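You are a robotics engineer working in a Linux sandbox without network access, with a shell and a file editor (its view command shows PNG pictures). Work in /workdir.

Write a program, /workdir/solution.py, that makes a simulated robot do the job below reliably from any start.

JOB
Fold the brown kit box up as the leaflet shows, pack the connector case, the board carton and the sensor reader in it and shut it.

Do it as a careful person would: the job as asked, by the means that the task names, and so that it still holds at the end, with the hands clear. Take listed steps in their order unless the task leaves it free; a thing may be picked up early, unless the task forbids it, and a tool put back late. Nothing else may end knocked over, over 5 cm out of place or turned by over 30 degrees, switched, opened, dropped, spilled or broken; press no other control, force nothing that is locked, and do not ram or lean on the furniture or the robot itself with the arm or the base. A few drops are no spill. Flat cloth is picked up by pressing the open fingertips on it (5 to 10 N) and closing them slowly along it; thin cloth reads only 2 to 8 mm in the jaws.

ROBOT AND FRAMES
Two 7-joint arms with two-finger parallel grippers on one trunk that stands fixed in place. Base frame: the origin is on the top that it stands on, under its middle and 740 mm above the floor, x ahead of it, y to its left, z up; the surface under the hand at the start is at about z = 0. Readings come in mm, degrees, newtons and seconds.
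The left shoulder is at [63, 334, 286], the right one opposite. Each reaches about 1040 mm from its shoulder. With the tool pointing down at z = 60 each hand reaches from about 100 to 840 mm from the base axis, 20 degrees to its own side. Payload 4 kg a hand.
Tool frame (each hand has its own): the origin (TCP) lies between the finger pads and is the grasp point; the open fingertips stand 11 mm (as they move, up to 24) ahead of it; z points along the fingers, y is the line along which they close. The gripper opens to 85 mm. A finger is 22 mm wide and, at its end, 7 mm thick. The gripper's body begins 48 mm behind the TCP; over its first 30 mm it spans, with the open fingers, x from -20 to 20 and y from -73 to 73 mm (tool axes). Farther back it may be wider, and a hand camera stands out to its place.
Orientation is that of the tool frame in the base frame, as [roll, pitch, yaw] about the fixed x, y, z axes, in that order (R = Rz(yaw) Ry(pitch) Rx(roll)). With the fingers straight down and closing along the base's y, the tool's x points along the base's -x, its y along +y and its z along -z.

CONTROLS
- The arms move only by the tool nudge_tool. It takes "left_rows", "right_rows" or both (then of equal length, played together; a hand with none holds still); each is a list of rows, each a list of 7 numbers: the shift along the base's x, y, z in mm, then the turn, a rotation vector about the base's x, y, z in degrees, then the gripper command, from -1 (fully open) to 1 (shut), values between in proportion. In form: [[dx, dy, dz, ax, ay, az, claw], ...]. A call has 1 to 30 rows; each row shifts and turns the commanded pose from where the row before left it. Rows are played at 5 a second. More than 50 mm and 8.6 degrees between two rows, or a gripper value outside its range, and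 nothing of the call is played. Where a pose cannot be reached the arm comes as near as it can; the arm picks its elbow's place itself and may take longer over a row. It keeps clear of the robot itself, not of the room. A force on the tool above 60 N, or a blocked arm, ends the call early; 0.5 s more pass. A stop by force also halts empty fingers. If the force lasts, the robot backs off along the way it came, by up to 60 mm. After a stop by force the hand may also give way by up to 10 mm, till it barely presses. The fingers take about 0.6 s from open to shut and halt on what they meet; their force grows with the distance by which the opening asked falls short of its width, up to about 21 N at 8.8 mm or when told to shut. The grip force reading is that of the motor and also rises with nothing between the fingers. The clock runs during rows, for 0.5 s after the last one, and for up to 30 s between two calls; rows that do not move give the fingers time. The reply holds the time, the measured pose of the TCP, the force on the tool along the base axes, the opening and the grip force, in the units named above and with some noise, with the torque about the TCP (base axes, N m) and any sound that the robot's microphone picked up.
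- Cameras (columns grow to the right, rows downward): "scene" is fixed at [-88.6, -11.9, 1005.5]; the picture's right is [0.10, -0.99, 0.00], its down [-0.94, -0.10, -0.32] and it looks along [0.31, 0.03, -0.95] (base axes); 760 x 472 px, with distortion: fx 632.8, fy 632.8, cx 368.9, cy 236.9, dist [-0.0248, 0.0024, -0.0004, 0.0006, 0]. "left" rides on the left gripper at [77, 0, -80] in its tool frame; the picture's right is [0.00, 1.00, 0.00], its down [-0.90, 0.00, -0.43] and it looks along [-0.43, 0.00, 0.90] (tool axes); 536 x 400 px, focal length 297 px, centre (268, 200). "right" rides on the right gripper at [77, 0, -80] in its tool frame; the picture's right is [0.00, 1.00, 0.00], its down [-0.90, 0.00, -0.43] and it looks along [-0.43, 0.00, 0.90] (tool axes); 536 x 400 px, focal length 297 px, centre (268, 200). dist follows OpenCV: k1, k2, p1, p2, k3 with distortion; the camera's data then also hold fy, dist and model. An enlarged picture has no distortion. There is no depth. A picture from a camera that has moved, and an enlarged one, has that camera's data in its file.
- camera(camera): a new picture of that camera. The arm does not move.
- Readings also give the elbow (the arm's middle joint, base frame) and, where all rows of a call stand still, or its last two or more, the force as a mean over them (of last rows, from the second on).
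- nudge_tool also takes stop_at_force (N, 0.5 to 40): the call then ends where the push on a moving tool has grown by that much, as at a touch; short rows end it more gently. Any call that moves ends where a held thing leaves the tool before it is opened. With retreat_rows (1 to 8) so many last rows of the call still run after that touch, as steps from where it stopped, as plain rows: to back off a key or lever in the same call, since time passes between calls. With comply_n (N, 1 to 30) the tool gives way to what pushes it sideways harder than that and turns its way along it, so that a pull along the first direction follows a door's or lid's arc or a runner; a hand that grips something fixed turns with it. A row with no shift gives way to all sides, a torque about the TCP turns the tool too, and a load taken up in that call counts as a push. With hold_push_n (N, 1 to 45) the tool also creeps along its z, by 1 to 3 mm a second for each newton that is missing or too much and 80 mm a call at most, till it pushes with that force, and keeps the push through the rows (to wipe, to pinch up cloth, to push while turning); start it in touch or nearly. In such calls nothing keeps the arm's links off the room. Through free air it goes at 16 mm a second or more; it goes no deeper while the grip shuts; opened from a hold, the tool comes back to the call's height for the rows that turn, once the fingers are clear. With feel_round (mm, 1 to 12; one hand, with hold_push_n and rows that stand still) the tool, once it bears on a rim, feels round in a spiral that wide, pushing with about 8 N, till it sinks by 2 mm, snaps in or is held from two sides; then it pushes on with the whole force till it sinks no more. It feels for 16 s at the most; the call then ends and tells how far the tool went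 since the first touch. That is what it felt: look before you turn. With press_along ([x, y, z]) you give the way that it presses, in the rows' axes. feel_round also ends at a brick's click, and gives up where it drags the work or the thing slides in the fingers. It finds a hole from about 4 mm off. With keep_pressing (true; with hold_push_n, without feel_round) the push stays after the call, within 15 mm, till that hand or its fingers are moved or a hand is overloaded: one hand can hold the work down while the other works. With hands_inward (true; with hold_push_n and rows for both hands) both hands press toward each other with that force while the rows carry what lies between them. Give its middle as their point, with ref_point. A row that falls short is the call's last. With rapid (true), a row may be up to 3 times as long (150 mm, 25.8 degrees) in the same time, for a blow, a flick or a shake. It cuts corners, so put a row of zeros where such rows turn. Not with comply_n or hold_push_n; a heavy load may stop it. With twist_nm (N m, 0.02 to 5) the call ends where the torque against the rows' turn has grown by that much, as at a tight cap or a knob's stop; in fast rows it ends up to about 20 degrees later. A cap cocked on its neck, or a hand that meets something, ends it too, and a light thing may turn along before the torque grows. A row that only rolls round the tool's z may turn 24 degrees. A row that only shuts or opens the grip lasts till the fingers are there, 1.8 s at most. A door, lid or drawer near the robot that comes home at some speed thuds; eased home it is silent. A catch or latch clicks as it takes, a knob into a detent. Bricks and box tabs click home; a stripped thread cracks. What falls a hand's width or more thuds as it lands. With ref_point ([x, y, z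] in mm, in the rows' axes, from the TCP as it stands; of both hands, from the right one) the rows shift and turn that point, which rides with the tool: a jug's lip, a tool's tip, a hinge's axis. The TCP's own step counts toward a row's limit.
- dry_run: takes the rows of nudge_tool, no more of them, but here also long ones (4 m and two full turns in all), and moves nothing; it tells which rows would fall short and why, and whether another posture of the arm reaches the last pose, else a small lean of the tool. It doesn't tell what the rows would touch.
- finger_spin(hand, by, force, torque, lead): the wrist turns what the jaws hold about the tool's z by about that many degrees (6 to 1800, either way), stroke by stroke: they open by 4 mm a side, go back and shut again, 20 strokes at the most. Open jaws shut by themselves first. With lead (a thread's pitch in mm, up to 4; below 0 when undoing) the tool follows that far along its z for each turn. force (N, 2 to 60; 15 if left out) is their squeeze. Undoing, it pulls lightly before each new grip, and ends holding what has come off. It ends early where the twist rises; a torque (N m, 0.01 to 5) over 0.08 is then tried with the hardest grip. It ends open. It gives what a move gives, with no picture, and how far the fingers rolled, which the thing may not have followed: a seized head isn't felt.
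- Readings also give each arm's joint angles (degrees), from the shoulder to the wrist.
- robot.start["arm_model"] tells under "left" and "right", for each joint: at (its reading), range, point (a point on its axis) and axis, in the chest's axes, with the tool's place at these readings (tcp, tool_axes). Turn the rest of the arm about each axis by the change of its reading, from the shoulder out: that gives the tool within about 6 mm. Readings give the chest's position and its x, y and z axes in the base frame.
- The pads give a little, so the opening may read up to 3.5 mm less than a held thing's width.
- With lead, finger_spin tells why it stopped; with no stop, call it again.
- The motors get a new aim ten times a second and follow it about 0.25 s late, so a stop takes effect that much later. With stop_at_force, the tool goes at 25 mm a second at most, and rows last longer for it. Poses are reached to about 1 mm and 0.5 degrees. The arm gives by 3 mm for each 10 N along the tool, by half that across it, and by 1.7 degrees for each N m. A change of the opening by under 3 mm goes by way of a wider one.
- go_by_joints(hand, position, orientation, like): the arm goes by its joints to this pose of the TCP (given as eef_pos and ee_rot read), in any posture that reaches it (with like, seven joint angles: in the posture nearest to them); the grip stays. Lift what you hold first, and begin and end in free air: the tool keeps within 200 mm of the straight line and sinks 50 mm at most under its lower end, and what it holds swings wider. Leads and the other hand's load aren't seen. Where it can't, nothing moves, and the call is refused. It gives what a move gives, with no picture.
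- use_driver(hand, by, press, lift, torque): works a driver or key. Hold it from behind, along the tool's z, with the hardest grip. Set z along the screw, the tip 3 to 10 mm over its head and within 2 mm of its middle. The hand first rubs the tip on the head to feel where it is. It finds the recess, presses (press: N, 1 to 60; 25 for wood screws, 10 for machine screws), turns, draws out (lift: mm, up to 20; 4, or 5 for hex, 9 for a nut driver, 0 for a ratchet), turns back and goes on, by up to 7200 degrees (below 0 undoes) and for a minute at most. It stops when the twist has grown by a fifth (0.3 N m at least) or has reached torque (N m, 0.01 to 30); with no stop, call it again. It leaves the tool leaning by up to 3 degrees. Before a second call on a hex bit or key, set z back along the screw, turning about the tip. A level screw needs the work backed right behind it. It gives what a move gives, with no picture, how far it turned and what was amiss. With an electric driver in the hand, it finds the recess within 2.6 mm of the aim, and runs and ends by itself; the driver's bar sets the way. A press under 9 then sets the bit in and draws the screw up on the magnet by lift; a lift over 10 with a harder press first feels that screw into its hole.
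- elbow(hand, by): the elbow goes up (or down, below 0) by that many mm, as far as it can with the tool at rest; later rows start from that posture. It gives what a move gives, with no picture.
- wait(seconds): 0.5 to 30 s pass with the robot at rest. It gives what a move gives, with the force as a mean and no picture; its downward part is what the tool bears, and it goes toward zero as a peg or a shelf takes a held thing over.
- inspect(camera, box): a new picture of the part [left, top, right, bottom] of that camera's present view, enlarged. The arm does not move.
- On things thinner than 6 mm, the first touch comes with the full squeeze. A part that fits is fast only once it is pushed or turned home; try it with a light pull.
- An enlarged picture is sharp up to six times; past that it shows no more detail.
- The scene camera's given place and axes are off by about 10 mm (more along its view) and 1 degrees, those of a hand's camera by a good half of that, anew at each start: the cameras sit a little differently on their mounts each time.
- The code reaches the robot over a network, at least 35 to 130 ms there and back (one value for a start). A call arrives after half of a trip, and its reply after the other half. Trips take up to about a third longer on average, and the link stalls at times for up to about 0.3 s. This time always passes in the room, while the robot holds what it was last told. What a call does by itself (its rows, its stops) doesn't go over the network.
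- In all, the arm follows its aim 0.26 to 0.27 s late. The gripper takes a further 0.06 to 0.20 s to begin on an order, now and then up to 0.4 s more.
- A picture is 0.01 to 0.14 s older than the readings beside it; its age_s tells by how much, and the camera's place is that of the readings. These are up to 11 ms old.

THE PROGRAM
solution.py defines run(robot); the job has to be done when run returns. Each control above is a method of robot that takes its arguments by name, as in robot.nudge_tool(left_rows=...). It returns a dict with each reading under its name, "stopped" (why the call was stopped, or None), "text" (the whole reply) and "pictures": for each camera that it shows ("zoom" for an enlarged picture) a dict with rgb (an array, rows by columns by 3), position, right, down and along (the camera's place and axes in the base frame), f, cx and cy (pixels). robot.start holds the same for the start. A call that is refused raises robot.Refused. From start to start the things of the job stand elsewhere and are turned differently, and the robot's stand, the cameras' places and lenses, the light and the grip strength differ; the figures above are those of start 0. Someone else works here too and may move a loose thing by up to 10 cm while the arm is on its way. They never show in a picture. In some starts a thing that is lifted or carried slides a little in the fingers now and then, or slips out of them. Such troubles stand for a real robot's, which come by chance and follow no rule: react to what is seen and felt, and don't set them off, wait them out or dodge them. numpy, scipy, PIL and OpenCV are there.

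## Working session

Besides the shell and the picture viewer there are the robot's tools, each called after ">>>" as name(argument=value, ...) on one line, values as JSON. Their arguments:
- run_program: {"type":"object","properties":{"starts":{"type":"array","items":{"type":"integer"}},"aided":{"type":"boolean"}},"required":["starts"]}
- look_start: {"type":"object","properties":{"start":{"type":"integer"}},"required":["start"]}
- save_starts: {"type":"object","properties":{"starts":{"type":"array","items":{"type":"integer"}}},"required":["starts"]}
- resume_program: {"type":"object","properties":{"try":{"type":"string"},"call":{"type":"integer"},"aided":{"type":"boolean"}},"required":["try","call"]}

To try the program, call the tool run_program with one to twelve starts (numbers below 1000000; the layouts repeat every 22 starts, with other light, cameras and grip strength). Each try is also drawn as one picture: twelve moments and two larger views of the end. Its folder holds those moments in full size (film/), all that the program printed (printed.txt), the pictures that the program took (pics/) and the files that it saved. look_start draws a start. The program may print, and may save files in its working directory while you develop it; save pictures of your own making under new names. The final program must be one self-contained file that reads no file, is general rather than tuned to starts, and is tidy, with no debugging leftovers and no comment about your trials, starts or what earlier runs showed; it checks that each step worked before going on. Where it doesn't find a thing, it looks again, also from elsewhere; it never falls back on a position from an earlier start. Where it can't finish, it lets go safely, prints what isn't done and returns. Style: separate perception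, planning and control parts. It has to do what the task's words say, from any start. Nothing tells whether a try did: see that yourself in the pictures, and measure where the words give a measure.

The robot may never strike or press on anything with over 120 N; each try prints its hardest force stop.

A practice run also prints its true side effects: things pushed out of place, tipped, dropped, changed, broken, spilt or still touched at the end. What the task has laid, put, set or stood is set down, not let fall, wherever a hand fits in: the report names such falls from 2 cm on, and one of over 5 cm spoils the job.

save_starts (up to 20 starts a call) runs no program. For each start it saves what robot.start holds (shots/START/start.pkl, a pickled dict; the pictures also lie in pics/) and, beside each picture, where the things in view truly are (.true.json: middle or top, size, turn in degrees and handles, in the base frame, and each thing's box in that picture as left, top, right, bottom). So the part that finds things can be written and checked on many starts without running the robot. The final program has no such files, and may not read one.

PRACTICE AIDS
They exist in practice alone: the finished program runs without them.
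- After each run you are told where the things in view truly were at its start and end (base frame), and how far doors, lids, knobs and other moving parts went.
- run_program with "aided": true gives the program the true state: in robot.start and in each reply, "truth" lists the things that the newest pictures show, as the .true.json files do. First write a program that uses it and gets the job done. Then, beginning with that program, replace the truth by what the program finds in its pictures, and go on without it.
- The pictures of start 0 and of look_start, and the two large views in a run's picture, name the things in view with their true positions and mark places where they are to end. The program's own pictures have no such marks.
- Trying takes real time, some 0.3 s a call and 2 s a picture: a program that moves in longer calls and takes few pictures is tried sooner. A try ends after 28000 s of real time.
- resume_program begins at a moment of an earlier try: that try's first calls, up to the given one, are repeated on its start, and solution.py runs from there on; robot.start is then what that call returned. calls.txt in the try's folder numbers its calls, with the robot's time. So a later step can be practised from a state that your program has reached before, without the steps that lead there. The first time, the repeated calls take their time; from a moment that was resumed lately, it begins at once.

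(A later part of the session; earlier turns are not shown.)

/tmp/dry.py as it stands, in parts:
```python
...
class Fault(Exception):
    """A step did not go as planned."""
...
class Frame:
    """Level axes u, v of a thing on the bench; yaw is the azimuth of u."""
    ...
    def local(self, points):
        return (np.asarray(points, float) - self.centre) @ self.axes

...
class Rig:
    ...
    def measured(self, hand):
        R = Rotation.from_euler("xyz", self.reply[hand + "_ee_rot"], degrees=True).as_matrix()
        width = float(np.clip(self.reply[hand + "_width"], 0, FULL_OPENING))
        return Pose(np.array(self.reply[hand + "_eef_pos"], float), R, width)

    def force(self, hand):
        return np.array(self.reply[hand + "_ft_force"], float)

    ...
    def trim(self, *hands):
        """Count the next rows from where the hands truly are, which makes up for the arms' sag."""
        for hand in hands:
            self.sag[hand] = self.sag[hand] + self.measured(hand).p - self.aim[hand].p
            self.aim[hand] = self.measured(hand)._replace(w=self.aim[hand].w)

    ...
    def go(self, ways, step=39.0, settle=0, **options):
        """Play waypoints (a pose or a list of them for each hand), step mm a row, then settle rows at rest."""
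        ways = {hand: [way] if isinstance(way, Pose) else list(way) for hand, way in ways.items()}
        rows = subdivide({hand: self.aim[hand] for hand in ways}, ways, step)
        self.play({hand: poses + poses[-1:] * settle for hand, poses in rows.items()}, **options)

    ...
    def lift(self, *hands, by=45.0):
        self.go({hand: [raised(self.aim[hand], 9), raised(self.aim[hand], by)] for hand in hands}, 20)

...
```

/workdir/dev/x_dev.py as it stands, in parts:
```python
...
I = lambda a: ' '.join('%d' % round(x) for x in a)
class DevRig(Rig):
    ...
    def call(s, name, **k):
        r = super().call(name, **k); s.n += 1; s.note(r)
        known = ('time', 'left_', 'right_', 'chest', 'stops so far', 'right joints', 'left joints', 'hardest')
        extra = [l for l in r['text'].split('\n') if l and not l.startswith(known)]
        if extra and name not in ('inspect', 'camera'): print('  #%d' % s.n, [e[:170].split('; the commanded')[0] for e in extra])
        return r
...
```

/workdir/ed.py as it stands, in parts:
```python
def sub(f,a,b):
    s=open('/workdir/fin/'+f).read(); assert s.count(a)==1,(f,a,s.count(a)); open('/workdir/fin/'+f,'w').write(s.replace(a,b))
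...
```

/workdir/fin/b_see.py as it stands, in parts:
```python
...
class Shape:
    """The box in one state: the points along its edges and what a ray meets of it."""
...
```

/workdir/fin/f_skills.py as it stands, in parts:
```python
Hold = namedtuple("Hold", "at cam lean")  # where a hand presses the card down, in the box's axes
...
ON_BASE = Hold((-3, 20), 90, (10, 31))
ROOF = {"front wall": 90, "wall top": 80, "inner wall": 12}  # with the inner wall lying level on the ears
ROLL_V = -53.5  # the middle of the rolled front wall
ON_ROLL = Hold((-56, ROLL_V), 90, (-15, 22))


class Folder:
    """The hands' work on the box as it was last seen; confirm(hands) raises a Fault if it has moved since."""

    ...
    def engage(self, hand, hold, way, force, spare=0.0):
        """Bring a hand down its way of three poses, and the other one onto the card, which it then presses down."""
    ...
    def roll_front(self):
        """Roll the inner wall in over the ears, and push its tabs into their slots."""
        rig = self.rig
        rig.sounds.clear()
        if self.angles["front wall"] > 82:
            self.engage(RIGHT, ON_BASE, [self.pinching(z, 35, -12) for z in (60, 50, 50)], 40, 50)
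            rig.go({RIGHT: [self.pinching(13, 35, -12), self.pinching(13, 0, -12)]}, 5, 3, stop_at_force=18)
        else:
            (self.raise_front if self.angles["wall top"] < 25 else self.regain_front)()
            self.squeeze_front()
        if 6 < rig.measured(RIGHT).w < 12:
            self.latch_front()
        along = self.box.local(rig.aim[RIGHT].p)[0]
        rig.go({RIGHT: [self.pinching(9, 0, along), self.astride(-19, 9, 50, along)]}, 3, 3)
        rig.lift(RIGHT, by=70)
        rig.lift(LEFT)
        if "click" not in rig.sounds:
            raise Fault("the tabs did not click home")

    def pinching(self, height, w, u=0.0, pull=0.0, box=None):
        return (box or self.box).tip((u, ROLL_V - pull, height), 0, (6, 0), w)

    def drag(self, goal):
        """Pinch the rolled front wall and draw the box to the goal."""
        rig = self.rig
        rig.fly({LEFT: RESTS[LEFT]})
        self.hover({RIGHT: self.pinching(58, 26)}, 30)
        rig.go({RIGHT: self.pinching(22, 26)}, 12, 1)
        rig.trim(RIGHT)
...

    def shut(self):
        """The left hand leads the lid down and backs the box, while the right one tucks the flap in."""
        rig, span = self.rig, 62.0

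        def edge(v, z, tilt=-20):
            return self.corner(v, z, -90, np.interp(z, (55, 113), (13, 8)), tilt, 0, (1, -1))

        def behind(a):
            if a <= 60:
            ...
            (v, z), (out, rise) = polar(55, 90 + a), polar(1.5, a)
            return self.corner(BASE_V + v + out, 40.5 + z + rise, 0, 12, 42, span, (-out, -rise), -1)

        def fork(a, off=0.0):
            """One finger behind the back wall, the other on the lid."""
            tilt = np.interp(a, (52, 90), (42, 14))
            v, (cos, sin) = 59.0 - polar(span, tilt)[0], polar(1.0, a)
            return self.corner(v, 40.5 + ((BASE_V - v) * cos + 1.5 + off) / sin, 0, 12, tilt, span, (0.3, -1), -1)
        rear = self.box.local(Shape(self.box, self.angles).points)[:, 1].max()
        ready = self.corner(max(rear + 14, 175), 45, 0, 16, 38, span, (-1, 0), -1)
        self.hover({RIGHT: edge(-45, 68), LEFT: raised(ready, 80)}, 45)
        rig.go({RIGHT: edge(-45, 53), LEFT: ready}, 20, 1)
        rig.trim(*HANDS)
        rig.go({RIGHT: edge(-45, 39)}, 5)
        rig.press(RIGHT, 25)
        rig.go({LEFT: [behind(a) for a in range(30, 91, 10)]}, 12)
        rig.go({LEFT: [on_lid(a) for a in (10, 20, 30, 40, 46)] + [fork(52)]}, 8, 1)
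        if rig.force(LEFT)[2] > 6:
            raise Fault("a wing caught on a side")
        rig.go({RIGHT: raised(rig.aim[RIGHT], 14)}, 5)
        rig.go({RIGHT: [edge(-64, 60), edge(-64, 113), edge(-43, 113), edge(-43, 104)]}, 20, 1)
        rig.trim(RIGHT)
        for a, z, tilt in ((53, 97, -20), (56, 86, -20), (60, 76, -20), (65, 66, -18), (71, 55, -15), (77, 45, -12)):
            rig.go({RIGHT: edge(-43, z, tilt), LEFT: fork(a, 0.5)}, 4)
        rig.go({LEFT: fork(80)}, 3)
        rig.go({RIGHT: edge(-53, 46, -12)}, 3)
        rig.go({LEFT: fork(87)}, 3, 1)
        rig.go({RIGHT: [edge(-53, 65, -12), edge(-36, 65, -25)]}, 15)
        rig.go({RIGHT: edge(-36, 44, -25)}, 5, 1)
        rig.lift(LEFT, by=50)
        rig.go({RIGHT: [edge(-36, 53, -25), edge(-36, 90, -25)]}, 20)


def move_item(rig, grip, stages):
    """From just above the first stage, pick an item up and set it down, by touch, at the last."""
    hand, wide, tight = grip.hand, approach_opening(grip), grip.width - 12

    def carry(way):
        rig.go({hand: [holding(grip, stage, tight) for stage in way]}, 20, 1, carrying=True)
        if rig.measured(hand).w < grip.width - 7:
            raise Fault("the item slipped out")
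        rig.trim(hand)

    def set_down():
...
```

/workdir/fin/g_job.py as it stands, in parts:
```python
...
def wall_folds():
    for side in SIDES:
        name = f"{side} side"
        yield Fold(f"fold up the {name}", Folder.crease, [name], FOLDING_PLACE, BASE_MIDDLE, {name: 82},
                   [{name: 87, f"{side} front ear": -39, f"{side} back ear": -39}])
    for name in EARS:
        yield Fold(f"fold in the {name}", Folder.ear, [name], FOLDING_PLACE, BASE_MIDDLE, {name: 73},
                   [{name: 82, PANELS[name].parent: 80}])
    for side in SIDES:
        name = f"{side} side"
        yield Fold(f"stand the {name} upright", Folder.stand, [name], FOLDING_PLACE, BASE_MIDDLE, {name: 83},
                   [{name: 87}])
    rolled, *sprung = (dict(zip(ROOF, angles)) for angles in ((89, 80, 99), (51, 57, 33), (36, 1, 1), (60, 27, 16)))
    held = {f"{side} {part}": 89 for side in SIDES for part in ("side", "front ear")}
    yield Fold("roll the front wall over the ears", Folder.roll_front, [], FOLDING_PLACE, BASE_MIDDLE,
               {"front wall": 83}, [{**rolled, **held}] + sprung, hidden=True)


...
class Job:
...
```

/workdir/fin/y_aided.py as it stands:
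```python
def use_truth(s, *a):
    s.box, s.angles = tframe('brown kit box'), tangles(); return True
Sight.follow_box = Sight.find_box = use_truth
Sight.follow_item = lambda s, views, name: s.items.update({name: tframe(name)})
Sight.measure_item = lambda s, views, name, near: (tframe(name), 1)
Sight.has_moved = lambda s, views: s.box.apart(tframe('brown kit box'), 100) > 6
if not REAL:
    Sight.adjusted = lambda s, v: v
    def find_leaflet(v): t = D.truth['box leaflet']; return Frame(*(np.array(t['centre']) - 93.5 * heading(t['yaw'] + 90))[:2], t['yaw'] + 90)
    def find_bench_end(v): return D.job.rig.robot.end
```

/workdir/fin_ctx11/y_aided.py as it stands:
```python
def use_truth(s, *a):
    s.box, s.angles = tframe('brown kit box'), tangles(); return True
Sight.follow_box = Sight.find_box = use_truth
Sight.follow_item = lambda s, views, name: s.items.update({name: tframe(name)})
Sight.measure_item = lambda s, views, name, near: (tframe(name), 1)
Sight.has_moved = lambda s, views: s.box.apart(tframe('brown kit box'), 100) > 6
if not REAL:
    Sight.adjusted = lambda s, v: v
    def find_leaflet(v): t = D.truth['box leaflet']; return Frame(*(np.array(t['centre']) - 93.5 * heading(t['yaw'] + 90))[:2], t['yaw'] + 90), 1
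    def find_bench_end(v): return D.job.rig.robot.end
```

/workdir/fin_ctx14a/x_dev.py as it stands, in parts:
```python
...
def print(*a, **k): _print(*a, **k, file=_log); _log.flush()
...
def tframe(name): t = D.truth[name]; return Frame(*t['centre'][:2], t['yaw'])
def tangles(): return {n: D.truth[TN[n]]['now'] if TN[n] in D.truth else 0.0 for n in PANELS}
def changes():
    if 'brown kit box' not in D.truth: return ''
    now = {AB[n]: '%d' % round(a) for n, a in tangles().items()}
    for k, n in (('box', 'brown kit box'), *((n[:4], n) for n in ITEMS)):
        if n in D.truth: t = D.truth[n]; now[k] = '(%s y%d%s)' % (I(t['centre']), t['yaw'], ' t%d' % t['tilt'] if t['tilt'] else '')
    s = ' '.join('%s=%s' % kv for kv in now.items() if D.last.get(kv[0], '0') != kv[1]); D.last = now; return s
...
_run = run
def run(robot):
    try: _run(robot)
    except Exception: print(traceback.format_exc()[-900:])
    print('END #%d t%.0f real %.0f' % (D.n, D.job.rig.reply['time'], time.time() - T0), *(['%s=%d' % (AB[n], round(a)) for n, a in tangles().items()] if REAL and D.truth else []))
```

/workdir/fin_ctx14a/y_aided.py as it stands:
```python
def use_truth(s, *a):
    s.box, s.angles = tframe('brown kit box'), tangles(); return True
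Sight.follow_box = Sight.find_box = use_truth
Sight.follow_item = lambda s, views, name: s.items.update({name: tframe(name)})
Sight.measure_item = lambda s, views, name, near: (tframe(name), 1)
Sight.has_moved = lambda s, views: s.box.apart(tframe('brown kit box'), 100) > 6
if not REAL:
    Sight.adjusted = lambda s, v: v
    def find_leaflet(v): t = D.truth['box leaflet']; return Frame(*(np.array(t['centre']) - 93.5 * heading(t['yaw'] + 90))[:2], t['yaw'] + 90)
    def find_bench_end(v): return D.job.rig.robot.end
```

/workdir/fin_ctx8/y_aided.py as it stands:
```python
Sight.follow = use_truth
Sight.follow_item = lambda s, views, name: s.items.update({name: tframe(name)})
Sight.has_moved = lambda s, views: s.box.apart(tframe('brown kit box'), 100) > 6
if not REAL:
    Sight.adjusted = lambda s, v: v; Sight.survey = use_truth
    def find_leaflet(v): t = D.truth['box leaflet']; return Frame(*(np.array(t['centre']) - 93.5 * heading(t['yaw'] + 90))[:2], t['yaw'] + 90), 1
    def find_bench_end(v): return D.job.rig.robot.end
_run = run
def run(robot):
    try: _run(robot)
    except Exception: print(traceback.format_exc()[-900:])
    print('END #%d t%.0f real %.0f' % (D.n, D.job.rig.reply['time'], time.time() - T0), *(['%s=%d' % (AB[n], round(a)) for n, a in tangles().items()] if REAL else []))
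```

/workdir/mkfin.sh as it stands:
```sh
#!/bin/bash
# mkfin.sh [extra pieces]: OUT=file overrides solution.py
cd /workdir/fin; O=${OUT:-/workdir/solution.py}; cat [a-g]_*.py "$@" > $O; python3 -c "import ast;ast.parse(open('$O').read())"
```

>>> resume_program(try="089_start145", call=507, aided=true)

```text
start 145: the program ran to its end; ended at 1096 s after 65 calls; force stops 0; side effects: none; picture: runs/091_start145/film.png
truly, at the start (base frame, mm): brown kit box middle [138.0, -8.0, 2.0], turned -108.0 degrees; connector case middle [306.0, 97.0, 9.0], turned 104.0 degrees; brown kit box inside top [139.0, -9.0, 3.0], turned -108.0 degrees; board carton middle [308.0, 235.0, 9.0], turned -98.0 degrees; sensor reader middle [199.0, -285.0, 9.0], turned -37.0 degrees; box leaflet middle [491.0, -30.0, 133.0], turned -90.0 degrees; brown kit box lid flap middle [341.0, -76.0, 2.0], turned to 0.0 degrees (shut 90.0, open 0.0); brown kit box lid middle [277.0, -55.0, 2.0], turned to -0.0 degrees (shut 90.0, open 0.0); brown kit box right lid wing middle [253.0, -137.0, 2.0], turned to 0.0 degrees (shut 90.0, open 0.0); brown kit box left lid wing middle [307.0, 26.0, 2.0], turned to 0.0 degrees (shut 90.0, open 0.0); brown kit box back wall middle [210.0, -32.0, 2.0], turned to -0.0 degrees (shut 90.0, open 0.0); brown kit box right back ear middle [179.0, -123.0, 2.0], turned to 0.0 degrees (shut 90.0, open 0.0); brown kit box left back ear middle [240.0, 59.0, 2.0], turned to 0.0 degrees (shut 90.0, open 0.0); brown kit box right side middle [107.0, -100.0, 2.0], turned to 0.0 degrees (shut 90.0, open 0.0); brown kit box left side middle [168.0, 83.0, 2.0], turned to 0.0 degrees (shut 90.0, open 0.0)
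truly, at the end (base frame, mm): brown kit box inside top [239.0, -54.0, 3.0], turned -1.0 degrees; brown kit box wall top middle [238.0, -110.0, 40.0], turned to 91.7 degrees (shut 90.0, open 0.0); brown kit box front wall middle [238.0, -113.0, 21.0], turned to 89.2 degrees (shut 90.0, open 0.0); brown kit box lid flap middle [238.0, -101.0, 24.0], turned to 85.2 degrees (shut 90.0, open 0.0); brown kit box inner wall middle [238.0, -106.0, 21.0], turned to 87.3 degrees (shut 90.0, open 0.0); brown kit box back wall middle [241.0, 2.0, 21.0], turned to 86.7 degrees (shut 90.0, open 0.0); brown kit box right front ear middle [291.0, -111.0, 21.0], turned to 89.5 degrees (shut 90.0, open 0.0); brown kit box lid middle [240.0, -49.0, 40.0], turned to 94.0 degrees (shut 90.0, open 0.0); brown kit box right back ear middle [295.0, -4.0, 21.0], turned to 89.2 degrees (shut 90.0, open 0.0); brown kit box right lid wing middle [312.0, -53.0, 26.0], turned to 87.1 degrees (shut 90.0, open 0.0); brown kit box left lid wing middle [167.0, -49.0, 26.0], turned to 87.1 degrees (shut 90.0, open 0.0); brown kit box right side middle [316.0, -58.0, 21.0], turned to 89.6 degrees (shut 90.0, open 0.0); brown kit box left side middle [163.0, -54.0, 21.0], turned to 89.6 degrees (shut 90.0, open 0.0); box leaflet middle [491.0, -30.0, 133.0], turned -90.0 degrees
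truly, parts that move: brown kit box lid flap turns from 90 (shut) to 0 (open) degrees: 0 at the start, 0 to 102.3 on the way, 85.2 at the end; brown kit box lid turns from 90 (shut) to 0 (open) degrees: -0 at the start, -0 to 94 on the way, 94 at the end; brown kit box right lid wing turns from 90 (shut) to 0 (open) degrees: 0 at the start, 0 to 87.1 on the way, 87.1 at the end; brown kit box left lid wing turns from 90 (shut) to 0 (open) degrees: 0 at the start, 0 to 87.1 on the way, 87.1 at the end; brown kit box back wall turns from 90 (shut) to 0 (open) degrees: -0 at the start, -0 to 90.7 on the way, 86.7 at the end; brown kit box right back ear turns from 90 (shut) to 0 (open) degrees: 0 at the start, 0 to 90.1 on the way, 89.2 at the end; brown kit box left back ear turns from 90 (shut) to 0 (open) degrees: 0 at the start, 0 to 90.1 on the way, 89.2 at the end; brown kit box right side turns from 90 (shut) to 0 (open) degrees: 0 at the start, 0 to 89.7 on the way, 89.6 at the end
```

```bash
cd /workdir && head -1 runs/091_start145/log.txt | cut -c1-200; awk '/> drag/,0' runs/091_start145/log.txt | sed 's/ conn=([^)]*)//; s/ boar=([^)]*)//; s/ sens=([^)]*)//' | grep -v " J $" | cut -c1-150
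```

```text
FW=89 WT=93 IW=86 BW=51 L=45 F=53 fw=86 fbe=86 ffe=90 nw=86 nbe=86 box=(240 -36 2 y-2) conn=(199 -34 12 y179) boar=(273 -34 12 y-1) sens=(234 -30 12 y-1)
> drag #17 t1022 real 89
  #19 t1028 drag:1583 l F0 0 0 w85 z198.9 
  #20 t1030 drag:1584 r F0 0 0 w26 z58.1 
  see still n48 s0.62 d3.1
  #22 t1032 drag:1585 r F0 -1 0 w26 z21.6 
  #23 t1033 drag:1587 r F0 0 0 w9 z22.7 IW=88 BW=50 box=(241 -36 2 y-2)
  #24 t1034 drag:1590 r F1 -1 -1 w9 z22.8 box=(240 -52 2 y0)
  #25 t1036 drag:1591 r F1 0 0 w26 z23.6 WT=92 IW=87 box=(240 -53 2 y0)
  #26 t1037 drag:1592 r F0 0 1 w26 z70.7 
  #27 t1039 attempt:1780 l F0 0 0 w85 z198.8 r F0 0 0 w26 z169.7 
  #30 t1043 attempt:1780 l F0 0 0 w85 z169.4 r F0 0 -1 w26 z156.1 
  see box 3.1/-0.0 n204 s0.72
  see conn 0.5/-1.0 0.67 0.67
  see boar 1.2/0.0 0.67 0.68
  see sens 1.1/0.0 0.68 0.68
> shut #32 t1043 real 108
  #33 t1047 shut:1657 l F0 0 0 w85 z180.1 r F0 0 0 w26 z168.1 
  #36 t1057 shut:1657 l F0 -1 0 w62 z98.9 r F-1 1 0 w0 z65.3 
  see still n117 s0.71 d2.8
  #39 t1059 shut:1658 l F0 1 2 w62 z19.8 r F-1 0 1 w0 z49.1 
  #40 t1060 shut:1660 l F0 1 3 w62 z20.3 r F-1 1 19 w0 z40.8 
  #41 t1062 shut:1661 r F-2 0 27 w0 z40.6 
  #42 t1065 shut:1662 l F1 0 1 w62 z69.1 r F-2 -1 27 w0 z40.6 BW=58 L=50 fbe=87 nbe=87
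  #43 t1068 shut:1663 l F2 1 0 w62 z53.7 r F-2 -1 26 w0 z40.5 BW=81 L=62 fw=87 fbe=89 nw=87 nbe=89
  #44 t1070 shut:1666 r F0 0 0 w0 z46.8 L=61
  #45 t1072 shut:1667 r F0 0 -1 w0 z98.0 
  #46 t1073 shut:1670 l F-1 0 0 w62 z53.8 r F0 0 0 w0 z92.0 L=62 F=58
  #47 t1074 shut:1670 l F0 1 -1 w62 z52.1 r F-1 -1 1 w0 z81.4 BW=80 L=67 F=70
  #48 t1076 shut:1670 l F0 0 -1 w62 z51.1 r F1 0 0 w0 z70.7 BW=81 L=69 F=82
  #49 t1077 shut:1670 l F-1 1 0 w62 z49.0 r F-1 -3 1 w0 z61.4 BW=83 L=71 F=92 box=(240 -52 2 y0)
  #50 t1078 shut:1670 l F0 2 0 w63 z47.2 r F-1 -3 1 w0 z51.7 BW=84 L=76 F=96 box=(240 -50 2 y-1)
  #51 t1079 shut:1670 l F-1 2 2 w63 z44.4 r F0 -3 0 w0 z42.2 BW=85 L=80 F=102
  #52 t1080 shut:1671 l F-1 5 4 w63 z44.1 r F0 -3 0 w0 z41.8 L=81
  #53 t1081 shut:1672 l F0 3 1 w63 z42.5 r F1 -3 0 w0 z42.4 L=83 F=91 stopped in row 3 (left hand): the held thing left the tool
  #54 t1083 shut:1672 r F0 0 0 w0 z45.1 BW=86 L=84 F=90 box=(240 -55 2 y-1)
  #55 t1084 shut:1673 l F2 1 2 w62 z37.5 L=90 F=88
  #56 t1086 shut:1674 l F1 0 2 w62 z37.3 r F0 0 -1 w0 z60.5 
  #57 t1088 shut:1675 r F1 3 7 w0 z40.9 BW=87 L=94 F=85
  #58 t1089 shut:1676 l F0 0 0 w62 z87.1 r F2 2 7 w0 z40.8
  #59 t1090 shut:1677 r F0 0 0 w0 z85.9 box=(239 -56 2 y-1)
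  #60 t1092 attempt:1780 l F-1 0 0 w62 z176.3 r F0 0 -1 w0 z168.2 
  #63 t1096 attempt:1780 l F-1 1 0 w62 z161.2 r F0 0 -1 w0 z155.9 
  see box 1.2/-0.2 n208 s0.93 BW 87/86 L 95/94 F 22/85
The box is folded, packed and shut.
END #65 t1096 real 170 b=0 FW=89 WT=92 IW=87 BW=87 L=94 F=85 fs=90 fw=87 fbe=89 ffe=90 ns=90 nw=87 nbe=89 nfe=90
```

```bash
cd /workdir; grep -h "heard" runs/073_start*/log.txt | sed 's/ box=([^)]*)//' | cut -c1-190; grep -A7 "heard" runs/073_start13/log.txt | cut -c1-170 | head -12; cat mkexp.sh; ls exp
```

```text
  #263 t609 latch_front:1460 l F-2 0 38 w0 z3.9 r F0 -2 18 w10 z4.2 WT=80 IW=100 heard: click, click
  #250 t564 latch_front:1460 l F-2 2 40 w0 z3.9 r F3 -7 31 w10 z11.5 WT=81 IW=99 heard: click, click
  #247 t537 latch_front:1460 l F-2 0 41 w0 z4.1 r F1 -1 33 w10 z9.2 WT=81 IW=99 heard: click, click
  #254 t561 latch_front:1460 l F0 0 40 w0 z4.0 r F2 -6 25 w10 z7.2 WT=82 IW=99 heard: click, click
  #370 t912 latch_front:1460 l F-1 2 39 w0 z3.8 r F1 -5 29 w10 z7.9 WT=81 IW=99 fs=89 heard: click, click
  #259 t557 latch_front:1460 l F1 3 42 w0 z3.9 r F0 -7 40 w10 z12.3 WT=82 IW=98 heard: click, click
  #255 t568 latch_front:1460 l F-1 0 37 w0 z3.8 r F1 -2 27 w10 z8.6 WT=81 IW=99 heard: click, click
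  #272 t630 latch_front:1460 l F-3 2 40 w0 z3.9 r F1 -5 31 w10 z10.4 WT=82 IW=98 heard: click, click
  #260 t577 latch_front:1460 l F-2 1 39 w0 z3.8 r F2 -5 27 w10 z9.8 WT=82 IW=99 heard: click, click
  #300 t682 latch_front:1460 l F-1 3 40 w0 z3.8 r F3 -6 37 w10 z11.6 WT=80 IW=100 heard: click, click
  #276 t738 latch_front:1460 l F-3 0 38 w0 z4.0 r F0 0 24 w9 z6.9 WT=82 IW=99 heard: click, click
  #242 t512 latch_front:1460 l F-2 -1 42 w0 z3.8 r F4 -6 33 w9 z9.3 WT=82 IW=99 heard: click, click
  #370 t912 latch_front:1460 l F-1 2 39 w0 z3.8 r F1 -5 29 w10 z7.9 WT=81 IW=99 fs=89 heard: click, click
  #371 t914 roll_front:1482 l F-1 3 40 w0 z3.8 r F1 0 -1 w50 z8.8 FW=89 WT=82 IW=97
  #372 t916 roll_front:1483 l F0 3 38 w0 z3.8 r F0 1 1 w50 z79.4 
  #373 t917 roll_front:1484 l F0 0 0 w0 z35.4 box=(233 -33 2 y0)
  #374 t918 attempt:1675 l F0 0 0 w0 z45.3 r F1 0 0 w50 z94.6 
  #375 t921 attempt:1675 J 
  #376 t924 attempt:1675 J 
  #377 t925 attempt:1675 l F0 0 0 w0 z156.0 r F0 0 0 w50 z159.2 
#!/bin/bash
cd /workdir; ./mkfin.sh x_dev.py y_aided.py ../exp/head.py ../exp/$1.py
aside.py
head.py
pack127.py
probe.py
rest.py
roll1.py
roll2.py
roll3.py
roll4.py
roll5.py
roll6.py
shut.py
slide1.py
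var.json
```

```bash
cd /workdir && python3 - <<'E'
s=open('fin/f_skills.py').read()
i=s.index('    def shut(self):'); j=s.index('\n\ndef move_item')
body=s[i:j]
a=body.index('        rear = self.box'); b=body.index('        for a, z, tilt in')
body=body[:a]+'        rig.aim[LEFT] = fork(52); rig.aim[RIGHT] = rig.aim[RIGHT]._replace(w=0)\n        print(I(self.box.local(rig.aim[RIGHT].p) - self.box.local(edge(-43, 104).p)), "|", I(rig.measured(LEFT).p - fork(52).p))\n'+body[b:]
open('exp/tuck.py','w').write('\n\nclass F2(Folder):\n'+body+'''

def run(robot):
    job = Job(robot); print(changes(), I(job.rig.force(LEFT)), I(job.rig.force(RIGHT)))
    F2(job.rig, Frame(242.1, -51.3, -1.2), None, None).shut()
''')
E
./mkfin.sh x_dev.py ../exp/tuck.py
```

```text
(no output)
```

>>> resume_program(try="089_start145", call=487, aided=true)

```text
start 145: the program ran to its end; ended at 973 s after 14 calls; force stops 0; side effects: kit box flap is still touched; picture: runs/092_start145/film.png
truly, at the start (base frame, mm): brown kit box middle [138.0, -8.0, 2.0], turned -108.0 degrees; connector case middle [306.0, 97.0, 9.0], turned 104.0 degrees; brown kit box inside top [139.0, -9.0, 3.0], turned -108.0 degrees; board carton middle [308.0, 235.0, 9.0], turned -98.0 degrees; sensor reader middle [199.0, -285.0, 9.0], turned -37.0 degrees; box leaflet middle [491.0, -30.0, 133.0], turned -90.0 degrees; brown kit box lid flap middle [341.0, -76.0, 2.0], turned to 0.0 degrees (shut 90.0, open 0.0); brown kit box lid middle [277.0, -55.0, 2.0], turned to -0.0 degrees (shut 90.0, open 0.0); brown kit box right lid wing middle [253.0, -137.0, 2.0], turned to 0.0 degrees (shut 90.0, open 0.0); brown kit box left lid wing middle [307.0, 26.0, 2.0], turned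 to 0.0 degrees (shut 90.0, open 0.0); brown kit box back wall middle [210.0, -32.0, 2.0], turned to -0.0 degrees (shut 90.0, open 0.0); brown kit box right back ear middle [179.0, -123.0, 2.0], turned to 0.0 degrees (shut 90.0, open 0.0); brown kit box left back ear middle [240.0, 59.0, 2.0], turned to 0.0 degrees (shut 90.0, open 0.0); brown kit box right side middle [107.0, -100.0, 2.0], turned to 0.0 degrees (shut 90.0, open 0.0); brown kit box left side middle [168.0, 83.0, 2.0], turned to 0.0 degrees (shut 90.0, open 0.0)
truly, at the end (base frame, mm): brown kit box middle [241.0, -50.0, 2.0], turned -2.0 degrees; connector case middle [200.0, -47.0, 12.0], turned 178.0 degrees; brown kit box inside top [241.0, -48.0, 3.0], turned -2.0 degrees; board carton middle [274.0, -48.0, 12.0], turned -2.0 degrees; sensor reader middle [235.0, -42.0, 12.0], turned -2.0 degrees; brown kit box lid flap middle [239.0, -92.0, 86.0], turned to 47.5 degrees (shut 90.0, open 0.0); brown kit box lid middle [242.0, -33.0, 65.0], turned to 68.7 degrees (shut 90.0, open 0.0); brown kit box wall top middle [239.0, -103.0, 40.0], turned to 93.2 degrees (shut 90.0, open 0.0); brown kit box back wall middle [244.0, 10.0, 21.0], turned to 82.1 degrees (shut 90.0, open 0.0); brown kit box front wall middle [239.0, -106.0, 21.0], turned to 89.2 degrees (shut 90.0, open 0.0); brown kit box inner wall middle [239.0, -99.0, 21.0], turned to 85.8 degrees (shut 90.0, open 0.0); brown kit box right lid wing middle [314.0, -45.0, 54.0], turned to 86.5 degrees (shut 90.0, open 0.0); brown kit box left lid wing middle [169.0, -39.0, 54.0], turned to 86.5 degrees (shut 90.0, open 0.0); brown kit box right front ear middle [291.0, -105.0, 21.0], turned to 89.5 degrees (shut 90.0, open 0.0); brown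 kit box right back ear middle [298.0, 2.0, 21.0], turned to 88.8 degrees (shut 90.0, open 0.0); brown kit box left back ear middle [189.0, 6.0, 21.0], turned to 88.8 degrees (shut 90.0, open 0.0)
truly, parts that move: brown kit box lid flap turns from 90 (shut) to 0 (open) degrees: 0 at the start, 0 to 85.3 on the way, 47.5 at the end; brown kit box lid turns from 90 (shut) to 0 (open) degrees: -0 at the start, -0 to 85.9 on the way, 68.7 at the end; brown kit box right lid wing turns from 90 (shut) to 0 (open) degrees: 0 at the start, 0 to 87 on the way, 86.5 at the end; brown kit box left lid wing turns from 90 (shut) to 0 (open) degrees: 0 at the start, 0 to 87 on the way, 86.5 at the end; brown kit box back wall turns from 90 (shut) to 0 (open) degrees: -0 at the start, -0 to 90.7 on the way, 82.1 at the end; brown kit box right back ear turns from 90 (shut) to 0 (open) degrees: 0 at the start, 0 to 90.4 on the way, 88.8 at the end; brown kit box left back ear turns from 90 (shut) to 0 (open) degrees: 0 at the start, 0 to 90.1 on the way, 88.8 at the end; brown kit box right side turns from 90 (shut) to 0 (open) degrees: 0 at the start, 0 to 89.3 on the way, 89.3 at the end
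```

```bash
cd /workdir && cat $(ls -d runs/*_start145 | tail -1)/log.txt | sed 's/ conn=([^)]*)//; s/ boar=([^)]*)//; s/ sens=([^)]*)//' | cut -c1-170
```

```text
FW=89 WT=83 IW=96 BW=91 L=50 F=57 fs=89 fw=86 fbe=90 nw=86 nbe=90 box=(241 -54 2 y-2) 0 0 0 0 0 0
-1 2 -2 | -1 1 -2
  #1 t955 shut:2085 l F0 0 0 w62 z49.8 r F-1 0 1 w0 z92.7 L=52 F=62
  #2 t956 shut:2085 l F0 -1 0 w62 z49.3 r F0 0 2 w0 z79.7 BW=85 L=64 F=66 fbe=89 ffe=90 nbe=89
  #3 t957 shut:2085 l F0 1 0 w62 z48.8 r F-1 -2 1 w0 z70.0 BW=83 L=71 F=70 box=(241 -51 2 y-2)
  #4 t958 shut:2085 l F0 0 -1 w62 z46.1 r F-1 -2 1 w0 z61.2 BW=84 L=75 F=75 fw=87 box=(241 -50 2 y-2)
  #5 t960 shut:2085 l F0 2 2 w63 z43.7 r F0 -4 6 w0 z52.1 BW=85 L=78 F=80 box=(241 -49 2 y-2)
  #6 t962 shut:2085 l F-3 7 12 w64 z45.9 r F0 -8 12 w0 z46.0 FW=91 WT=91 IW=88 F=82 box=(241 -49 1 y-2)
  #7 t963 shut:2086 l F-2 9 15 w65 z46.5 r F-1 -8 12 w0 z45.8 WT=93 IW=86 F=83 nw=87
  #8 t965 shut:2087 l F-2 6 18 w64 z47.0 r F1 0 0 w0 z42.4 FW=89 BW=89 L=74 F=85
  #9 t966 shut:2088 l F-5 9 24 w67 z48.4 BW=86 L=77 F=78
  #10 t968 shut:2089 r F0 0 1 w0 z54.1 BW=91 L=84 F=39 fbe=90 nbe=90 box=(241 -50 2 y-2) stopped in row 3 (left hand): the held thing left the tool
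  #11 t969 shut:2089 r F-1 0 0 w0 z59.1 F=40
  #12 t970 shut:2090 r F0 -1 23 w0 z45.5 BW=90 L=86 F=27
  #13 t972 shut:2091 l F0 0 0 w62 z87.5 r F0 -2 23 w0 z45.4 
  #14 t973 shut:2092 r F0 0 0 w0 z85.0 BW=82 L=69 F=47 fw=86 fbe=89 nw=86 nbe=89
```

```bash
cd /workdir; cat > /tmp/e.py <<'E'
import sys; sys.path.insert(0,'/workdir')
from ed import *
sub('f_skills.py','''        for a, z, tilt in ((53, 97, -20), (56, 86, -20), (60, 76, -20), (65, 66, -18), (71, 55, -15), (77, 45, -12)):
            rig.go({RIGHT: edge(-43, z, tilt), LEFT: fork(a, 0.5)}, 4)
''','''        for a, *place in TUCK:
            rig.go({RIGHT: edge(*place), LEFT: fork(a, 0.5)}, 4)
''')
sub('f_skills.py','''        rig.go({LEFT: fork(87)}, 3, 1)
''','''        rig.go({LEFT: fork(87)}, 3, 1)
        if rig.force(LEFT)[2] > 12:
            raise Fault("the flap caught on the front wall")
''')
sub('f_skills.py','''ON_ROLL = Hold((-56, ROLL_V), 90, (-15, 22))
''','''ON_ROLL = Hold((-56, ROLL_V), 90, (-15, 22))
# the lid's angle, and the v, z and tilt of the fingertip that bends the flap in meanwhile
TUCK = [(53, -43, 97, -20), (56, -42, 86, -20), (60, -41, 76, -20), (65, -40, 66, -18), (71, -39.5, 55, -15),
        (77, -41, 46, -12)]
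''')
sub('f_skills.py','''        rig.lift(RIGHT, by=70)
        rig.lift(LEFT)
        if "click" not in rig.sounds:
            raise Fault("the tabs did not click home")
''','''        rig.lift(RIGHT, by=70)
        if "click" not in rig.sounds:
            raise Fault("the tabs did not click home")
        self.level_front()
        rig.lift(LEFT)

    def level_front(self):
        """Press the roll's inner edge right down, so that the lid can shut flush."""
        rig = self.rig
        rig.go({RIGHT: self.pinching(56, 0, -12, -4)}, 20, 3)
        rig.trim(RIGHT)
        rig.go({RIGHT: self.pinching(27, 0, -12, -4)}, 4, 2)
        rig.go({RIGHT: self.pinching(75, 0, -12, -4)}, 15)
''')
sub('g_job.py','((89, 80, 99), (51','((89, 90, 89), (51')
E
python3 /tmp/e.py; cat > mktuck.py <<'E'
s=open('fin/f_skills.py').read()
i=s.index('    def shut(self):'); j=s.index('\n\ndef move_item')
body=s[i:j]
a=body.index('        rear = self.box'); b=body.index('        for a, *place in')
body=body[:a]+'        rig.aim[LEFT] = fork(52); rig.aim[RIGHT] = rig.aim[RIGHT]._replace(w=0)\n'+body[b:]
open('exp/tuck.py','w').write('\n\nclass F2(Folder):\n'+body+'''

def run(robot):
    job = Job(robot); print(changes(), I(job.rig.force(LEFT)), I(job.rig.force(RIGHT)))
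    F2(job.rig, Frame(242.1, -51.3, -1.2), None, None).shut()
''')
E
python3 mktuck.py; ./mkfin.sh x_dev.py ../exp/tuck.py
```

```text
(no output)
```

>>> resume_program(try="089_start145", call=487, aided=true)

```text
start 145: the program ran to its end; ended at 971 s after 13 calls; force stops 0; side effects: none; picture: runs/093_start145/film.png
truly, at the start (base frame, mm): brown kit box middle [138.0, -8.0, 2.0], turned -108.0 degrees; connector case middle [306.0, 97.0, 9.0], turned 104.0 degrees; brown kit box inside top [139.0, -9.0, 3.0], turned -108.0 degrees; board carton middle [308.0, 235.0, 9.0], turned -98.0 degrees; sensor reader middle [199.0, -285.0, 9.0], turned -37.0 degrees; box leaflet middle [491.0, -30.0, 133.0], turned -90.0 degrees; brown kit box lid flap middle [341.0, -76.0, 2.0], turned to 0.0 degrees (shut 90.0, open 0.0); brown kit box lid middle [277.0, -55.0, 2.0], turned to -0.0 degrees (shut 90.0, open 0.0); brown kit box right lid wing middle [253.0, -137.0, 2.0], turned to 0.0 degrees (shut 90.0, open 0.0); brown kit box left lid wing middle [307.0, 26.0, 2.0], turned to 0.0 degrees (shut 90.0, open 0.0); brown kit box back wall middle [210.0, -32.0, 2.0], turned to -0.0 degrees (shut 90.0, open 0.0); brown kit box right back ear middle [179.0, -123.0, 2.0], turned to 0.0 degrees (shut 90.0, open 0.0); brown kit box left back ear middle [240.0, 59.0, 2.0], turned to 0.0 degrees (shut 90.0, open 0.0); brown kit box right side middle [107.0, -100.0, 2.0], turned to 0.0 degrees (shut 90.0, open 0.0); brown kit box left side middle [168.0, 83.0, 2.0], turned to 0.0 degrees (shut 90.0, open 0.0)
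truly, at the end (base frame, mm): brown kit box middle [241.0, -50.0, 2.0], turned -3.0 degrees; brown kit box inside top [241.0, -48.0, 3.0], turned -3.0 degrees; brown kit box wall top middle [238.0, -104.0, 41.0], turned to 82.9 degrees (shut 90.0, open 0.0); brown kit box lid middle [241.0, -43.0, 43.0], turned to 91.2 degrees (shut 90.0, open 0.0); brown kit box lid flap middle [239.0, -95.0, 30.0], turned to 87.5 degrees (shut 90.0, open 0.0); brown kit box inner wall middle [238.0, -100.0, 22.0], turned to 95.9 degrees (shut 90.0, open 0.0); brown kit box front wall middle [238.0, -107.0, 21.0], turned to 89.2 degrees (shut 90.0, open 0.0); brown kit box back wall middle [243.0, 8.0, 21.0], turned to 86.5 degrees (shut 90.0, open 0.0); brown kit box right front ear middle [291.0, -106.0, 21.0], turned to 89.5 degrees (shut 90.0, open 0.0); brown kit box right back ear middle [297.0, 1.0, 21.0], turned to 89.2 degrees (shut 90.0, open 0.0); brown kit box right lid wing middle [313.0, -49.0, 29.0], turned to 87.0 degrees (shut 90.0, open 0.0); brown kit box left lid wing middle [168.0, -42.0, 29.0], turned to 86.8 degrees (shut 90.0, open 0.0); brown kit box right side middle [317.0, -53.0, 21.0], turned to 89.2 degrees (shut 90.0, open 0.0); brown kit box left side middle [164.0, -47.0, 21.0], turned to 88.6 degrees (shut 90.0, open 0.0); box leaflet middle [491.0, -30.0, 133.0], turned -90.0 degrees
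truly, parts that move: brown kit box lid flap turns from 90 (shut) to 0 (open) degrees: 0 at the start, 0 to 92.3 on the way, 87.5 at the end; brown kit box lid turns from 90 (shut) to 0 (open) degrees: -0 at the start, -0 to 91.2 on the way, 91.2 at the end; brown kit box right lid wing turns from 90 (shut) to 0 (open) degrees: 0 at the start, 0 to 87 on the way, 87 at the end; brown kit box left lid wing turns from 90 (shut) to 0 (open) degrees: 0 at the start, 0 to 86.8 on the way, 86.8 at the end; brown kit box back wall turns from 90 (shut) to 0 (open) degrees: -0 at the start, -0 to 90.6 on the way, 86.5 at the end; brown kit box right back ear turns from 90 (shut) to 0 (open) degrees: 0 at the start, 0 to 90 on the way, 89.2 at the end; brown kit box left back ear turns from 90 (shut) to 0 (open) degrees: 0 at the start, 0 to 90 on the way, 89.1 at the end; brown kit box right side turns from 90 (shut) to 0 (open) degrees: 0 at the start, 0 to 89.2 on the way, 89.2 at the end
```

```bash
cd /workdir && cat $(ls -d runs/*_start145 | tail -1)/log.txt | sed 's/ conn=([^)]*)//; s/ boar=([^)]*)//; s/ sens=([^)]*)//' | cut -c1-150
```

```text
FW=89 WT=83 IW=96 BW=91 L=50 F=57 fs=89 fw=86 fbe=90 ffe=90 ns=88 nw=86 nbe=90 box=(241 -54 2 y-2) 0 0 0 0 0 0
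  #1 t955 shut:2098 l F0 0 0 w62 z49.8 r F-1 -1 1 w0 z92.3 BW=90 L=52 F=62
  #2 t956 shut:2098 l F0 -1 0 w62 z49.3 r F0 0 2 w0 z80.0 BW=84 L=66 F=66 fbe=89 nbe=89
  #3 t957 shut:2098 l F1 1 0 w62 z48.5 r F0 -2 2 w0 z70.4 BW=83 L=70 F=73 box=(241 -51 2 y-2)
  #4 t958 shut:2098 l F0 1 0 w62 z46.4 r F0 -2 1 w0 z60.9 BW=84 L=74 F=85 fw=87 box=(241 -49 2 y-2)
  #5 t960 shut:2098 l F0 3 -1 w62 z43.3 r F0 -3 1 w0 z50.3 BW=85 L=79 F=90
  #6 t961 shut:2098 l F-2 4 2 w63 z41.6 r F0 -3 0 w0 z42.7 BW=86 L=82 F=92
  #7 t962 shut:2099 l F1 4 4 w63 z40.7 r F-1 -2 -1 w0 z42.2 BW=87 L=83
  #8 t963 shut:2100 l F1 3 4 w62 z40.4 r F1 0 0 w0 z42.8 box=(241 -50 2 y-3)
  #9 t964 shut:2101 l F1 1 1 w62 z36.4 L=90 F=89 ns=89 nw=87
  #10 t966 shut:2104 r F0 0 0 w0 z56.1 F=88
  #11 t968 shut:2105 r F0 0 20 w0 z42.4 L=91
  #12 t969 shut:2106 l F0 0 0 w62 z84.6 r F0 -1 22 w0 z42.3 BW=86
  #13 t970 shut:2107 r F0 -1 0 w0 z80.6 
```

```bash
cd /workdir && sed -n 312,326p runs/089_start145/calls.txt | awk '{printf "%s:%s ",$1,substr($4,1,3)}'; cat > exp/pull.py <<'E'


def run(robot):
    job = Job(robot); rig = job.rig
    for c in ('scene', 'left', 'right'): rig.call('camera', camera=c)
    job.room.leaflet = Frame(395, -30, 0); job.room.bench_end = 410.
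    box = tframe('brown kit box'); job.room.box = Shape(box, tangles()).points
    f = Folder(rig, box, tangles(), lambda hands: None)
    def state(tag): a = tangles(); print(tag, *['%.1f' % a[n] for n in ROOF])
    def pull():
        rig.go({RIGHT: [f.pinching(56, 35, -12), f.pinching(13, 35, -12), f.pinching(13, 0, -12)]}, 10, 3); state('pinched')
        for z in (18, 23, 28):
            rig.go({RIGHT: f.pinching(z, 0, -12)}, 2, 2); state('pull')
        rig.go({RIGHT: f.pinching(16, 0, -12)}, 3, 2); state('eased')
        rig.go({RIGHT: f.pinching(16, 35, -12)}, 3, 3); rig.go({RIGHT: f.pinching(70, 35, -12)}, 20); state('free')
    f.engage(RIGHT, ON_BASE, [f.pinching(z, 35, -12) for z in (60, 56, 56)], 40, 50); state('start')
    pull()
    rig.go({RIGHT: f.pinching(56, 0, -12, -4)}, 20, 3); rig.trim(RIGHT)
    for z in (41, 38, 35, 32, 29, 27):
        rig.go({RIGHT: f.pinching(z, 0, -12, -4)}, 3, 2); state('press')
    rig.go({RIGHT: f.pinching(60, 0, -12, -4)}, 15, 2); state('levelled')
    pull()
E
./mkfin.sh x_dev.py ../exp/pull.py
```

```text
312:nud 313:nud 314:nud 315:nud 316:nud 317:go_ 318:go_ 319:nud 320:cam 321:cam 322:go_ 323:nud 324:nud 325:cam 326:nud 
```

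>>> resume_program(try="089_start145", call=321, aided=true)

```text
start 145: the program ran to its end; ended at 626 s after 31 calls; force stops 0; side effects: kit box is still touched; picture: runs/094_start145/film.png
truly, at the start (base frame, mm): brown kit box middle [138.0, -8.0, 2.0], turned -108.0 degrees; connector case middle [306.0, 97.0, 9.0], turned 104.0 degrees; brown kit box inside top [139.0, -9.0, 3.0], turned -108.0 degrees; board carton middle [308.0, 235.0, 9.0], turned -98.0 degrees; sensor reader middle [199.0, -285.0, 9.0], turned -37.0 degrees; box leaflet middle [491.0, -30.0, 133.0], turned -90.0 degrees; brown kit box lid flap middle [341.0, -76.0, 2.0], turned to 0.0 degrees (shut 90.0, open 0.0); brown kit box lid middle [277.0, -55.0, 2.0], turned to -0.0 degrees (shut 90.0, open 0.0); brown kit box right lid wing middle [253.0, -137.0, 2.0], turned to 0.0 degrees (shut 90.0, open 0.0); brown kit box left lid wing middle [307.0, 26.0, 2.0], turned to 0.0 degrees (shut 90.0, open 0.0); brown kit box back wall middle [210.0, -32.0, 2.0], turned to -0.0 degrees (shut 90.0, open 0.0); brown kit box right back ear middle [179.0, -123.0, 2.0], turned to 0.0 degrees (shut 90.0, open 0.0); brown kit box left back ear middle [240.0, 59.0, 2.0], turned to 0.0 degrees (shut 90.0, open 0.0); brown kit box right side middle [107.0, -100.0, 2.0], turned to 0.0 degrees (shut 90.0, open 0.0); brown kit box left side middle [168.0, 83.0, 2.0], turned to 0.0 degrees (shut 90.0, open 0.0)
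truly, at the end (base frame, mm): brown kit box middle [236.0, -31.0, 1.0], turned 1.0 degrees; connector case middle [318.0, 354.0, 9.0], turned 90.0 degrees; brown kit box inside top [236.0, -29.0, 3.0], turned 1.0 degrees; board carton middle [319.0, 278.0, 9.0], turned -90.0 degrees; sensor reader middle [323.0, -243.0, 9.0], turned -90.0 degrees; brown kit box back wall middle [234.0, 45.0, 2.0], turned to 1.4 degrees (shut 90.0, open 0.0); brown kit box wall top middle [237.0, -84.0, 41.0], turned to 90.1 degrees (shut 90.0, open 0.0); brown kit box right back ear middle [289.0, 25.0, 21.0], turned to 84.5 degrees (shut 90.0, open 0.0); brown kit box left back ear middle [180.0, 25.0, 21.0], turned to 80.3 degrees (shut 90.0, open 0.0); brown kit box inner wall middle [236.0, -81.0, 21.0], turned to 88.9 degrees (shut 90.0, open 0.0); brown kit box front wall middle [237.0, -88.0, 21.0], turned to 89.2 degrees (shut 90.0, open 0.0); brown kit box right side middle [312.0, -30.0, 21.0], turned to 89.7 degrees (shut 90.0, open 0.0); brown kit box left side middle [159.0, -32.0, 21.0], turned to 89.7 degrees (shut 90.0, open 0.0); brown kit box left front ear middle [184.0, -85.0, 21.0], turned to 89.5 degrees (shut 90.0, open 0.0); brown kit box right front ear middle [289.0, -83.0, 21.0], turned to 89.5 degrees (shut 90.0, open 0.0); brown kit box lid middle [233.0, 116.0, 3.0], turned to -0.1 degrees (shut 90.0, open 0.0)
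truly, parts that move: brown kit box lid flap turns from 90 (shut) to 0 (open) degrees: 0 at the start, 0 to 0.1 on the way, 0.1 at the end; brown kit box lid turns from 90 (shut) to 0 (open) degrees: -0 at the start, -0.1 to 0.2 on the way, -0.1 at the end; brown kit box right lid wing turns from 90 (shut) to 0 (open) degrees: 0 at the start, -0.1 to 0.2 on the way, 0.2 at the end; brown kit box left lid wing turns from 90 (shut) to 0 (open) degrees: 0 at the start, -0.1 to 0.5 on the way, 0.2 at the end; brown kit box back wall turns from 90 (shut) to 0 (open) degrees: -0 at the start, -0.2 to 5.2 on the way, 1.4 at the end; brown kit box right back ear turns from 90 (shut) to 0 (open) degrees: 0 at the start, -78.6 to 160.8 on the way, 84.5 at the end; brown kit box left back ear turns from 90 (shut) to 0 (open) degrees: 0 at the start, -76.8 to 153 on the way, 80.3 at the end; brown kit box right side turns from 90 (shut) to 0 (open) degrees: 0 at the start, 0 to 160.9 on the way, 89.7 at the end
```

```bash
cd /workdir && cat $(ls -d runs/*_start145 | tail -1)/log.txt | sed 's/ conn=([^)]*)//; s/ boar=([^)]*)//; s/ sens=([^)]*)//; s/ t[0-9]* [a-z]*:[0-9]*//; s/ l F[^r]* r / r /' | tail -n +5 | cut -c1-110
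```

```text
  #8 r F0 0 0 w35 z59.0 box=(236 -30 1 y1)
  #9 l F2 2 40 w0 z3.8 
start 89.3 82.8 96.0
  #10 r F0 4 0 w10 z14.1 IW=98
pinched 89.4 83.0 97.6
  #11 r F-2 5 -7 w10 z14.5 BW=1 box=(236 -30 2 y1)
pull 89.4 83.0 97.7
  #12 r F0 8 -15 w10 z18.5 WT=82 BW=2 box=(236 -30 4 y1 t2)
pull 89.4 82.1 98.5
  #13 r F0 11 -20 w11 z22.8 WT=80 IW=99 BW=4 box=(236 -31 6 y1 t4)
pull 89.3 80.0 98.8
  #14 r F1 0 -12 w10 z15.8 FW=90 IW=100 BW=2 box=(236 -31 2 y1 t1)
eased 89.5 80.1 100.4
  #15 r F0 0 0 w36 z19.2 FW=89 IW=99 BW=1 box=(236 -31 1 y1)
  #16 r F0 0 0 w36 z73.5 
free 89.3 79.9 98.9
  #17 r F1 1 -1 w0 z57.6 
  #18 r F0 0 2 w0 z43.3 
press 89.3 79.9 98.9
  #19 r F-2 -1 8 w0 z42.3 FW=90
press 89.6 80.0 98.8
  #20 r F-4 1 12 w0 z41.7 WT=82 IW=97
press 90.0 82.0 96.9
  #21 r F-3 -1 15 w0 z40.6 WT=89 IW=90
press 90.5 88.6 90.4
  #22 r F-5 1 22 w0 z39.6 FW=91 WT=93 IW=86
press 90.6 93.4 86.5
  #23 r F-2 6 16 w0 z36.0 FW=89 WT=95 IW=85
press 89.2 95.1 84.7
  #24 r F0 0 0 w0 z61.2 WT=94
levelled 89.2 94.0 84.9
  #25 r F4 -3 1 w10 z13.0 FW=90 IW=87
pinched 90.0 94.1 86.7
  #26 r F3 -2 -11 w10 z15.3 FW=89 BW=2 box=(236 -31 3 y1 t1)
pull 89.4 93.9 86.8
  #27 r F3 1 -15 w10 z18.8 WT=93 IW=88 BW=3 box=(236 -31 4 y1 t3)
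pull 89.3 93.2 87.5
  #28 r F2 3 -17 w11 z22.9 WT=91 BW=5 fbe=84 box=(236 -31 6 y1 t5)
pull 89.2 91.3 87.9
  #29 r F-3 0 -10 w9 z15.0 IW=89 BW=2 box=(236 -31 2 y1 t1)
eased 89.4 91.4 89.3
  #30 r F0 0 0 w35 z18.2 WT=90 BW=1 box=(236 -31 1 y1)
  #31 r F0 0 1 w35 z73.1 
free 89.2 90.1 88.9
```

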